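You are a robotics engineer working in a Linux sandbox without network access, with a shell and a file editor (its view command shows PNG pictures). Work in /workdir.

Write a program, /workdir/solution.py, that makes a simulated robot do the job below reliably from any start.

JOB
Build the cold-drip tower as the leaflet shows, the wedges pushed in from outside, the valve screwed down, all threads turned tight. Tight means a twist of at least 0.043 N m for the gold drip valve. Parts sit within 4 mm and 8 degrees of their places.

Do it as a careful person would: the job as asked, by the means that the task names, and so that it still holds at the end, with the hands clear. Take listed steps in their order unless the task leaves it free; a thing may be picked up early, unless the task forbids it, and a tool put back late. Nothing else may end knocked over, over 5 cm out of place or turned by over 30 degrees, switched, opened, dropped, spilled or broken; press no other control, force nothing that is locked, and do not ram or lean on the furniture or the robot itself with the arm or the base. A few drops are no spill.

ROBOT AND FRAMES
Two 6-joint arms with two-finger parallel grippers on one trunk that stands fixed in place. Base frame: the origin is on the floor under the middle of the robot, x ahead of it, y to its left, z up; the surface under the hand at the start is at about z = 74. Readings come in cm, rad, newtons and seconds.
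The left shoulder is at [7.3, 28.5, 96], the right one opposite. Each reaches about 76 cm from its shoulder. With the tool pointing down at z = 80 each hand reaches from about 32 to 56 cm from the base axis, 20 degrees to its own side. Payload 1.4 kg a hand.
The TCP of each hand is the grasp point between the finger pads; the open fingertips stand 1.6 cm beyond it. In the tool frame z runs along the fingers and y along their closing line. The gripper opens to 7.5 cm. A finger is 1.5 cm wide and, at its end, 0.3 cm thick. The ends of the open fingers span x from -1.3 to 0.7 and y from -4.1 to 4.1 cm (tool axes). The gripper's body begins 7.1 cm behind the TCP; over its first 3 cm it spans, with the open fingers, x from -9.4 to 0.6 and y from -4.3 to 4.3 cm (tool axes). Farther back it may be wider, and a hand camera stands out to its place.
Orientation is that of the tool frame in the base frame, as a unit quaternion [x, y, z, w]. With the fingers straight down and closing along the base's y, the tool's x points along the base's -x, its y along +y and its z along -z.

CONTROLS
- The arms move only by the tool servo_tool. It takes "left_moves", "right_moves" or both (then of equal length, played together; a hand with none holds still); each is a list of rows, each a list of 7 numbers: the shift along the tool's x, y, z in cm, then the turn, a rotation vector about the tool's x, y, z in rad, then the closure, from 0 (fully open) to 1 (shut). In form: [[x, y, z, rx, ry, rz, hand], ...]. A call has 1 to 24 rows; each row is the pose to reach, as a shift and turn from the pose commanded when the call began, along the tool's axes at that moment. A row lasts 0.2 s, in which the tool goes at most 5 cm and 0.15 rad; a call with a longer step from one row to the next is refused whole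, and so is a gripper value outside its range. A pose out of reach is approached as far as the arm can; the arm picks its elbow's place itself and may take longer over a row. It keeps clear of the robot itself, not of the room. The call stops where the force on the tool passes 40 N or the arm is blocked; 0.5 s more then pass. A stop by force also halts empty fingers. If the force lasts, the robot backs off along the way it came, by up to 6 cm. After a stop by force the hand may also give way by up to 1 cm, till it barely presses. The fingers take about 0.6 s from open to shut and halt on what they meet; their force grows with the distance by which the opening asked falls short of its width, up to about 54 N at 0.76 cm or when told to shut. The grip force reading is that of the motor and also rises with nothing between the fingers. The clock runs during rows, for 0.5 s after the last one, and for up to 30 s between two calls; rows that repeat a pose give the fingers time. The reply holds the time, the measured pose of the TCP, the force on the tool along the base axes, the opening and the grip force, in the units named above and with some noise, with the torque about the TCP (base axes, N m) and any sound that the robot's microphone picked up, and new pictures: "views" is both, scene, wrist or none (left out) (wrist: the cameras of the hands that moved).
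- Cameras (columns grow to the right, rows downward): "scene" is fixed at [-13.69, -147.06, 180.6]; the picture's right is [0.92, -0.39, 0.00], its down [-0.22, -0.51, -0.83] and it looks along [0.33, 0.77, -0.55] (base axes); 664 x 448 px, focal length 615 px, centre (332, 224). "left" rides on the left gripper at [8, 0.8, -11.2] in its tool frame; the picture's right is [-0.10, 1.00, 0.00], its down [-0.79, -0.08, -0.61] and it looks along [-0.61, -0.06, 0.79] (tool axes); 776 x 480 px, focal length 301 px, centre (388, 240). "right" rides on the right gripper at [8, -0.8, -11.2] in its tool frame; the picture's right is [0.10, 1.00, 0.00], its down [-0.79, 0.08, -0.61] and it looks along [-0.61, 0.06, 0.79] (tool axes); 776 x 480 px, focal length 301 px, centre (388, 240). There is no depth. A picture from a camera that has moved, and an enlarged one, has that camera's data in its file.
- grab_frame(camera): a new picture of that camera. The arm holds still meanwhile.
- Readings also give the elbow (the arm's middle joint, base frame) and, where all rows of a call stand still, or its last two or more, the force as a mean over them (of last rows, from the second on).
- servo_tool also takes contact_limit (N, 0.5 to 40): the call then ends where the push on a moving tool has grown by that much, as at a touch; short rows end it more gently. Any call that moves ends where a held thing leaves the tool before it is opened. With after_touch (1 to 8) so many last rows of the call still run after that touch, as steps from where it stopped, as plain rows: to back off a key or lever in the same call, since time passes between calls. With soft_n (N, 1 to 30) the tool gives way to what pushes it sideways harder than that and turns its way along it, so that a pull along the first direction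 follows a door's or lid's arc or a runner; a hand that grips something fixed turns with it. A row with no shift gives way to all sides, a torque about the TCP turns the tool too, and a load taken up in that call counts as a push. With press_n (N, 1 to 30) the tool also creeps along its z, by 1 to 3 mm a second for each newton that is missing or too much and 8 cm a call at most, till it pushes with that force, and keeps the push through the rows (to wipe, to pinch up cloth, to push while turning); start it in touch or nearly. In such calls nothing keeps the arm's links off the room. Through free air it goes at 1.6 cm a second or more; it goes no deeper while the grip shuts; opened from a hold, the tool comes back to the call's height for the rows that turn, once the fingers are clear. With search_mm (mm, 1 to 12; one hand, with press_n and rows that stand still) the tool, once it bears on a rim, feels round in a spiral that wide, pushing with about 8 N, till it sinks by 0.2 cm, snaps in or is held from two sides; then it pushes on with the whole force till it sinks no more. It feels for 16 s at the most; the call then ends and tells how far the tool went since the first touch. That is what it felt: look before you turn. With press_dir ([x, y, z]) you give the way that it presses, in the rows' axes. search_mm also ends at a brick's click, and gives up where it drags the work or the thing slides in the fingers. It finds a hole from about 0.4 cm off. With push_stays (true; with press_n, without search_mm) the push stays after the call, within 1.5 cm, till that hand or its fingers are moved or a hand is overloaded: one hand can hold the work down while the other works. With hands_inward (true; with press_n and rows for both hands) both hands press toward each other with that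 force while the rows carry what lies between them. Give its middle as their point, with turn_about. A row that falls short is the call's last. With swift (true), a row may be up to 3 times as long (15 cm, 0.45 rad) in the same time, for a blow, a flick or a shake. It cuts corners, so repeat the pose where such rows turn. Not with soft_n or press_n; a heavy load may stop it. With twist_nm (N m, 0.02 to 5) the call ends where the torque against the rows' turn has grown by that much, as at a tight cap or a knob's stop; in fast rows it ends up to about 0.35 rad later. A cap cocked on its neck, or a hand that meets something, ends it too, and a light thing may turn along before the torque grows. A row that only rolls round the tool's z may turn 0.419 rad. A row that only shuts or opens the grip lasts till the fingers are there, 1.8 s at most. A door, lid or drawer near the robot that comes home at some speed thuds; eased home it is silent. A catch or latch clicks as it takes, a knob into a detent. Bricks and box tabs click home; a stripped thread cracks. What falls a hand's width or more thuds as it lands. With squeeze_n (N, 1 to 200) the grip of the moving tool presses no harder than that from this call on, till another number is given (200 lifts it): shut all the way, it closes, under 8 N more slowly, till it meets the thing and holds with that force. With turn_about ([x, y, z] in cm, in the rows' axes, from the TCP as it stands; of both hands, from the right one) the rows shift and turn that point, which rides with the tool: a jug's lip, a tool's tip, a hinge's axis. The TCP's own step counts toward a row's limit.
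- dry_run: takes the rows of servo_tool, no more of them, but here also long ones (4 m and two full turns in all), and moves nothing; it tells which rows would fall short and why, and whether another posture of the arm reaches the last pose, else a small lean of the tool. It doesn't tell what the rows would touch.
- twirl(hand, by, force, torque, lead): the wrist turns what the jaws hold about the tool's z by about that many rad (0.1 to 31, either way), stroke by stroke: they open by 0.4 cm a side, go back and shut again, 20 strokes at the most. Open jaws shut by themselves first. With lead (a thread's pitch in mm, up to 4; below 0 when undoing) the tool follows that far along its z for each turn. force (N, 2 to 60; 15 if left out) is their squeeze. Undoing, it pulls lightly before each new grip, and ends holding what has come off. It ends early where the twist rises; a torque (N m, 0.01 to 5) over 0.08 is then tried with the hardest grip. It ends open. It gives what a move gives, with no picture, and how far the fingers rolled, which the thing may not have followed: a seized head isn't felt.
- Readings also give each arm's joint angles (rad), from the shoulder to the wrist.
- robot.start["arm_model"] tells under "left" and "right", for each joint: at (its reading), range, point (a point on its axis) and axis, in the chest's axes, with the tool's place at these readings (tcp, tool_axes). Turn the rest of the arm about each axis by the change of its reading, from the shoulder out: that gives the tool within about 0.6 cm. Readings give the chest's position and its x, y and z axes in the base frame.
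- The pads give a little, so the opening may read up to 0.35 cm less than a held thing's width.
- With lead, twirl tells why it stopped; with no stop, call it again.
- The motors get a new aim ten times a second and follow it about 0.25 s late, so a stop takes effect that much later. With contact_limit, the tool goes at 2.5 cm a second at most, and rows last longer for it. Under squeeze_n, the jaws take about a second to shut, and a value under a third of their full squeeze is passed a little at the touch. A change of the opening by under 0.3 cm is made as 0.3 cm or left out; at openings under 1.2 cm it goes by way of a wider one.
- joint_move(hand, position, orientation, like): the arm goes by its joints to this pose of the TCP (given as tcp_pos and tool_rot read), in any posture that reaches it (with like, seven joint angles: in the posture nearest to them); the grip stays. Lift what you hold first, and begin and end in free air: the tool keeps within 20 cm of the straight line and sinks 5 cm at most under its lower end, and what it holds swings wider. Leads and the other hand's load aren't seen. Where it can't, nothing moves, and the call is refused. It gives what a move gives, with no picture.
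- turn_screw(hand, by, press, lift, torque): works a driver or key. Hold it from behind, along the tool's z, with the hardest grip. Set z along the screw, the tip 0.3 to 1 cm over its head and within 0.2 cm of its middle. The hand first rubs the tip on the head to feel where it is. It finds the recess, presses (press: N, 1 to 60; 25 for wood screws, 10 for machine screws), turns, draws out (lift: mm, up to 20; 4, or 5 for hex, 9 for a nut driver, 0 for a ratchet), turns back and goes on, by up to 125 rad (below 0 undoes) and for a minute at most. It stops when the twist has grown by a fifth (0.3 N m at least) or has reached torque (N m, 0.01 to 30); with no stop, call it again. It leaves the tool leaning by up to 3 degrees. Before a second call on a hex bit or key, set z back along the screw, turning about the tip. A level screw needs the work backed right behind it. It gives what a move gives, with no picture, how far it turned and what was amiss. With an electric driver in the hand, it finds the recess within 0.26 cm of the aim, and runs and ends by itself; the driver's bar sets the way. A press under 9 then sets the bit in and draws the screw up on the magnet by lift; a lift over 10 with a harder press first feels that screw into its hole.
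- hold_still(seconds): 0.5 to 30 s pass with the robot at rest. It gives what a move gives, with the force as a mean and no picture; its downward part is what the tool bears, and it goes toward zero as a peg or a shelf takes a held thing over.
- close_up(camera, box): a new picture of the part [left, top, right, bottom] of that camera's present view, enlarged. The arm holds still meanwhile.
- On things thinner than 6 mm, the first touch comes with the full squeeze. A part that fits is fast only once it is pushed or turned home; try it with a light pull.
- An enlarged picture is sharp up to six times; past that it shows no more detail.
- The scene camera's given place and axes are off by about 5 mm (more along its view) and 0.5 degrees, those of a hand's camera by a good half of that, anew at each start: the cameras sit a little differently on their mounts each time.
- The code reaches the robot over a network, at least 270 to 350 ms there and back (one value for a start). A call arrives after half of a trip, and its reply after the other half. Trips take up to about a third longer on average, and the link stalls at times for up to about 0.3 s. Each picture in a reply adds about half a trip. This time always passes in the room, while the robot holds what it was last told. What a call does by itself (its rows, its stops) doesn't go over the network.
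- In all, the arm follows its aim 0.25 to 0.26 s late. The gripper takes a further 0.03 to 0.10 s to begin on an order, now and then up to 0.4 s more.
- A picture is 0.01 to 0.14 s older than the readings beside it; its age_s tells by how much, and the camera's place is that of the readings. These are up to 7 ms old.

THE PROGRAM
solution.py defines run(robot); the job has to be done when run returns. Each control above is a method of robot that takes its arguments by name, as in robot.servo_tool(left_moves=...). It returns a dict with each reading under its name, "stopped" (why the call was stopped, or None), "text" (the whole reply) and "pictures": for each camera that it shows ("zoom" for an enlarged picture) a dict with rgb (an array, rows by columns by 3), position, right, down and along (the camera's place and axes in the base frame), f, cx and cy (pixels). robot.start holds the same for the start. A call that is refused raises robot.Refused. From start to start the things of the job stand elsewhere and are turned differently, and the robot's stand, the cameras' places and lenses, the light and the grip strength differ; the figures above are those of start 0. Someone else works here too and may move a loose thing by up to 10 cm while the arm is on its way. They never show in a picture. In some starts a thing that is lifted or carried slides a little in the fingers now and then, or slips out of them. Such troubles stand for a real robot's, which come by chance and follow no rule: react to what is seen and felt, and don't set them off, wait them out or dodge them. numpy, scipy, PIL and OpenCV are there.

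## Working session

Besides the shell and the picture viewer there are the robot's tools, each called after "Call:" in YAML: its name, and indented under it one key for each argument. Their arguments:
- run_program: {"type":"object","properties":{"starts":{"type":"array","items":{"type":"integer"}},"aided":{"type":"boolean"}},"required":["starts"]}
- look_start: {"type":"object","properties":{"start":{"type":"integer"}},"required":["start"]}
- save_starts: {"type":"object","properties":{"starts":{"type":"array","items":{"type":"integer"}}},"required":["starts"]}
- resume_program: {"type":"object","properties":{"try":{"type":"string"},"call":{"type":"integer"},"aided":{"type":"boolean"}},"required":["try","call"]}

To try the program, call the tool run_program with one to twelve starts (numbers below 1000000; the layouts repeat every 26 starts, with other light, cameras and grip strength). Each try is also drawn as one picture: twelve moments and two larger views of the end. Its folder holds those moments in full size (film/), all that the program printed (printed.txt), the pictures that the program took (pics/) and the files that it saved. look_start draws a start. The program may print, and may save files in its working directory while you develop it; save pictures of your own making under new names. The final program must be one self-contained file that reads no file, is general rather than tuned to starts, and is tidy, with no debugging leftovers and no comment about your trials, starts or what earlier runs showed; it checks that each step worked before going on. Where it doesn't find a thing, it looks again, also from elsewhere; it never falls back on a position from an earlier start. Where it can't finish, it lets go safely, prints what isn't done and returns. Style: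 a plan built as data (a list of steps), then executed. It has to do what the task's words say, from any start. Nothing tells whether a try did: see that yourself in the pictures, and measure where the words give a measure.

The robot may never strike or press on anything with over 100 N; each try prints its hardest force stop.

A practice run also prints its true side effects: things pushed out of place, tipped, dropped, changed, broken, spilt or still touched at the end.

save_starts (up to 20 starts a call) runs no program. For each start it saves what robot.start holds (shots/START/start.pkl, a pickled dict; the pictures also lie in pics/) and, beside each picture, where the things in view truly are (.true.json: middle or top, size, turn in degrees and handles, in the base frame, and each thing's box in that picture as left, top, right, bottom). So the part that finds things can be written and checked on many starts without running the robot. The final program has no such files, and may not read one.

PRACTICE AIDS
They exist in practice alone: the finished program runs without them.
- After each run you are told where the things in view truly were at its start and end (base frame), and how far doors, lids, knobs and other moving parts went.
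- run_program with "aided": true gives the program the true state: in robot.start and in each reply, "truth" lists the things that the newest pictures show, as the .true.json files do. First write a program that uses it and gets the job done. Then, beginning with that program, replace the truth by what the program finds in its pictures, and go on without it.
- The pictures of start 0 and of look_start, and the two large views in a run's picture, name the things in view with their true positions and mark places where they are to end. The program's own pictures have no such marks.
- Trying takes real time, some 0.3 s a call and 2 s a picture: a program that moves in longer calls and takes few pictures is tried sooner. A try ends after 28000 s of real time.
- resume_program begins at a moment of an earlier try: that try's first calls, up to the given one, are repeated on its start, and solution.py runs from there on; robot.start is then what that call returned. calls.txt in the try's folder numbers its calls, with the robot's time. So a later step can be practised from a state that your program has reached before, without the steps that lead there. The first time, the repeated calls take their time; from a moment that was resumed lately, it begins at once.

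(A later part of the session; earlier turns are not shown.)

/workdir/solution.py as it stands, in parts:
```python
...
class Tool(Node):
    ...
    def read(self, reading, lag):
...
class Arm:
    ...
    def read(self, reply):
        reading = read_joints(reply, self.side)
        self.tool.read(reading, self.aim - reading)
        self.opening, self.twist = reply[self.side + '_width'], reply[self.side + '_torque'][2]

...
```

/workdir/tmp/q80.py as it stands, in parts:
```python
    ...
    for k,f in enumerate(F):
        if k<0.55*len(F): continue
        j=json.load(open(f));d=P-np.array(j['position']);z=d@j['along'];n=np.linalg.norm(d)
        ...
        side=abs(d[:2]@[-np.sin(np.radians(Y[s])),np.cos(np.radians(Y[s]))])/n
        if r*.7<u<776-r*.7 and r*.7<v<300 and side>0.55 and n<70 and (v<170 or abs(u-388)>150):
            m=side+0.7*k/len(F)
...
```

View /workdir/tmp/w.png

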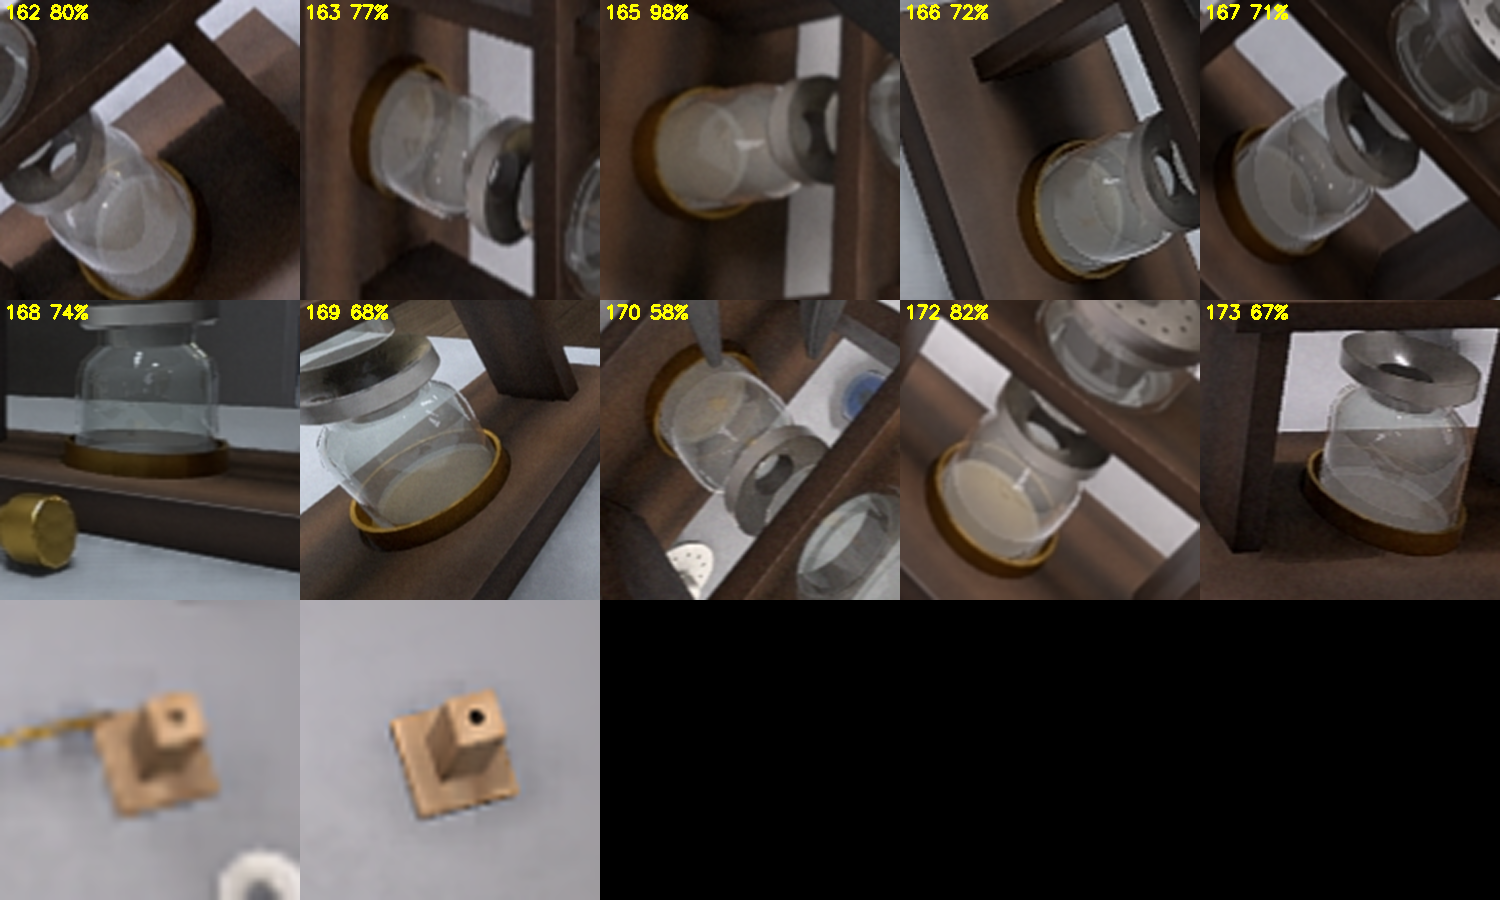

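View /workdir/tmp/v.png

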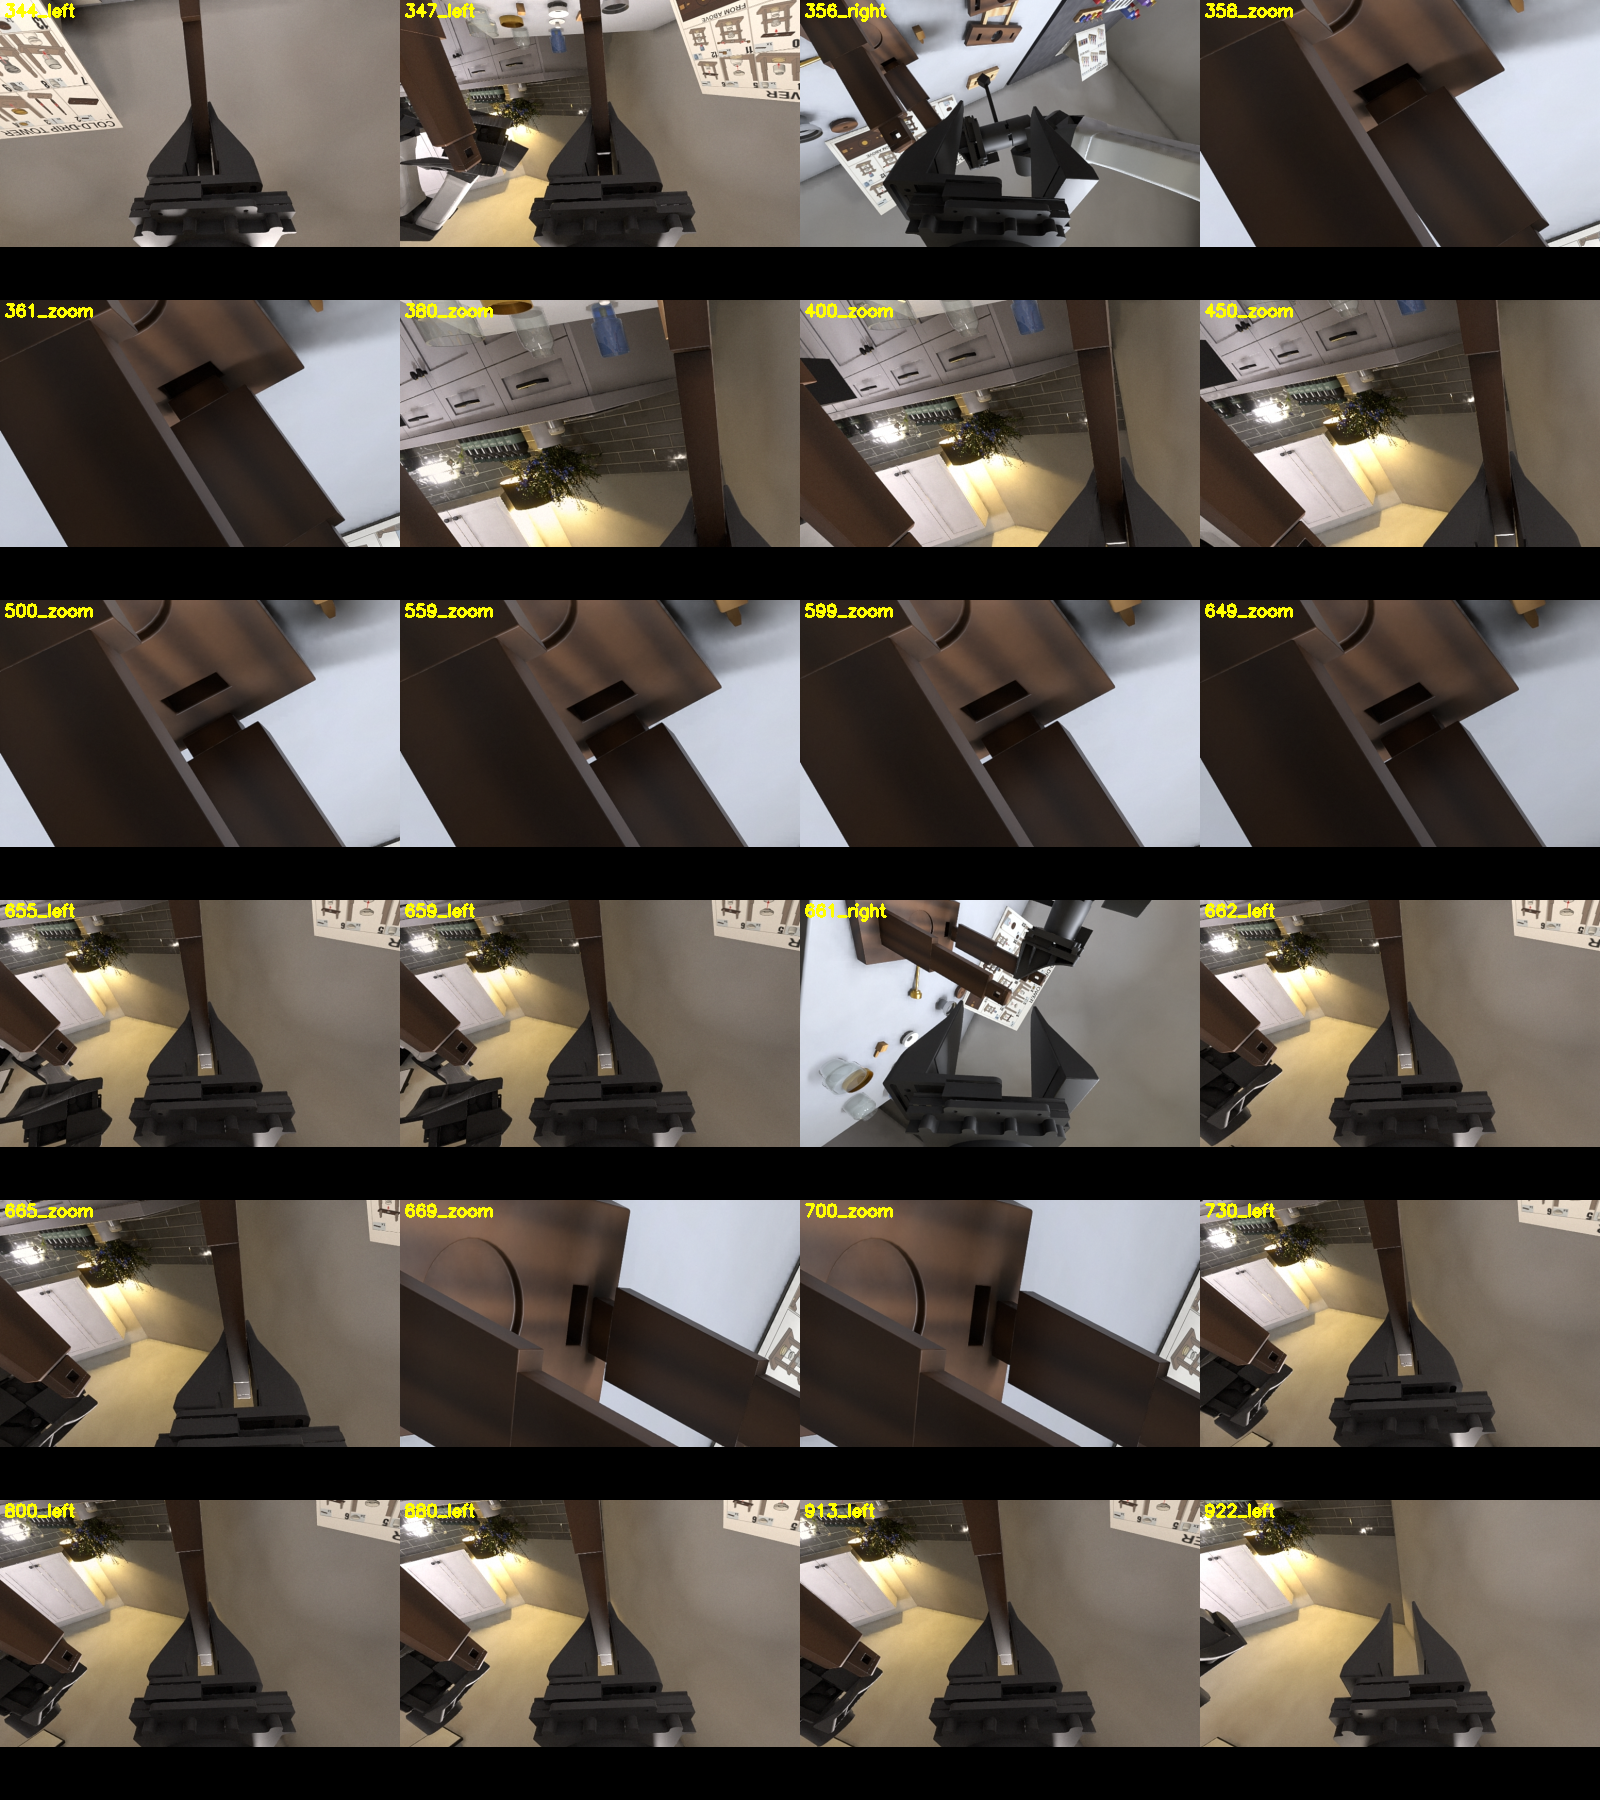

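```bash
cd /workdir && sed -e 's/^C=.*/C={171:(38.3,1.5)}/' -e 's/0.55\*len(F)/0.4*len(F)/' -e 's/side>0.55/side>0.35/' -e "/^for f in ('01_42s'/,+1d" tmp/q80.py > tmp/q81.py && python3 tmp/q81.py && python3 - <<'E'
import cv2,numpy as np
a=[cv2.imread(f'/workdir/runs/057_start164/film/{f}.png') for f in ('06_618s','08_945s','11_1464s')]
b=np.zeros_like(a[0]);b[:300,:300]=cv2.imread('/workdir/tmp/w.png')[:300,:300]
cv2.imwrite('/workdir/tmp/v.png',np.vstack([np.hstack(a[:2]),np.hstack([a[2],b])]))
E
```

```text
(no output)
```

View /workdir/tmp/v.png

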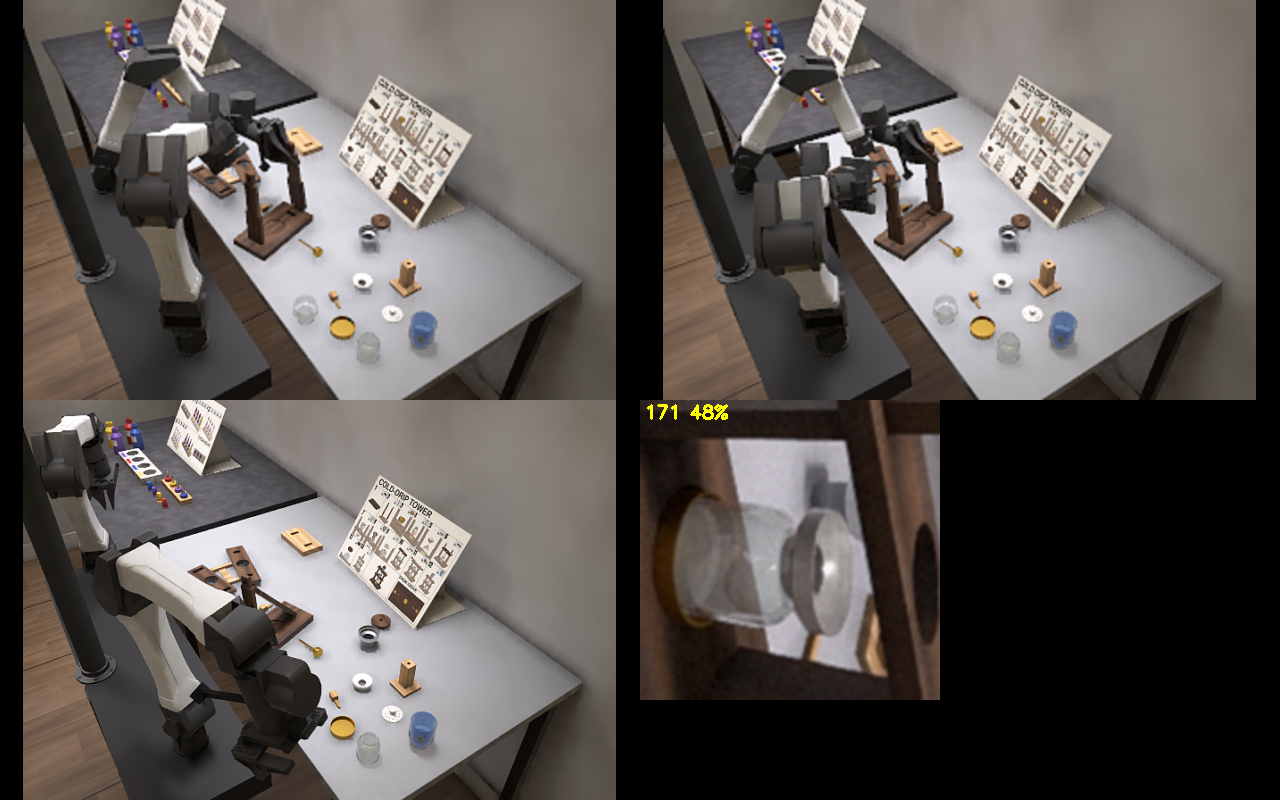

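```bash
cd /workdir && cmp solution.py runs/057_start162/solution.py && echo "identical to the tested build"; grep -nE "open\(|pickle|truth|imwrite|imread|__file__|TODO|start [0-9]" solution.py; grep -nE "^(import|from) " solution.py; grep -n "print(" solution.py; python3 - <<'E'
import ast,re,collections
s=open('/workdir/solution.py').read();t=ast.parse(s);n=collections.Counter(re.findall(r'\w+',s))
print('unused:',[x.name for x in ast.walk(t) if isinstance(x,(ast.FunctionDef,ast.ClassDef)) and n[x.name]<2])
E
```

```text
identical to the tested build
524:    """Fits a shape to a view from a start that is within slack of the truth.
6:import contextlib
7:import itertools
8:from collections import namedtuple
9:from functools import cached_property, lru_cache
11:import cv2
12:import numpy as np
13:from scipy.linalg import block_diag
14:from scipy.spatial import cKDTree
15:from scipy.spatial.distance import cdist
16:from scipy.spatial.transform import Rotation
2579:def footprint(kind, yaw):
2586:    half, axes = np.ptp(footprint(kind, 0.0), axis=0) / 2, turn(Z * yaw)[:2, :2]
2604:        corners = spots[:, None] + footprint('base', yaw)
2622:        inner = spots[world.within(spots[:, None] + footprint(kind, yaw), -0.5)]
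3015:            print(f'{step.name}: {trouble}')
3035:        print('Not done:', ', '.join(step.name for step in PLAN[done:]))
unused: []
```

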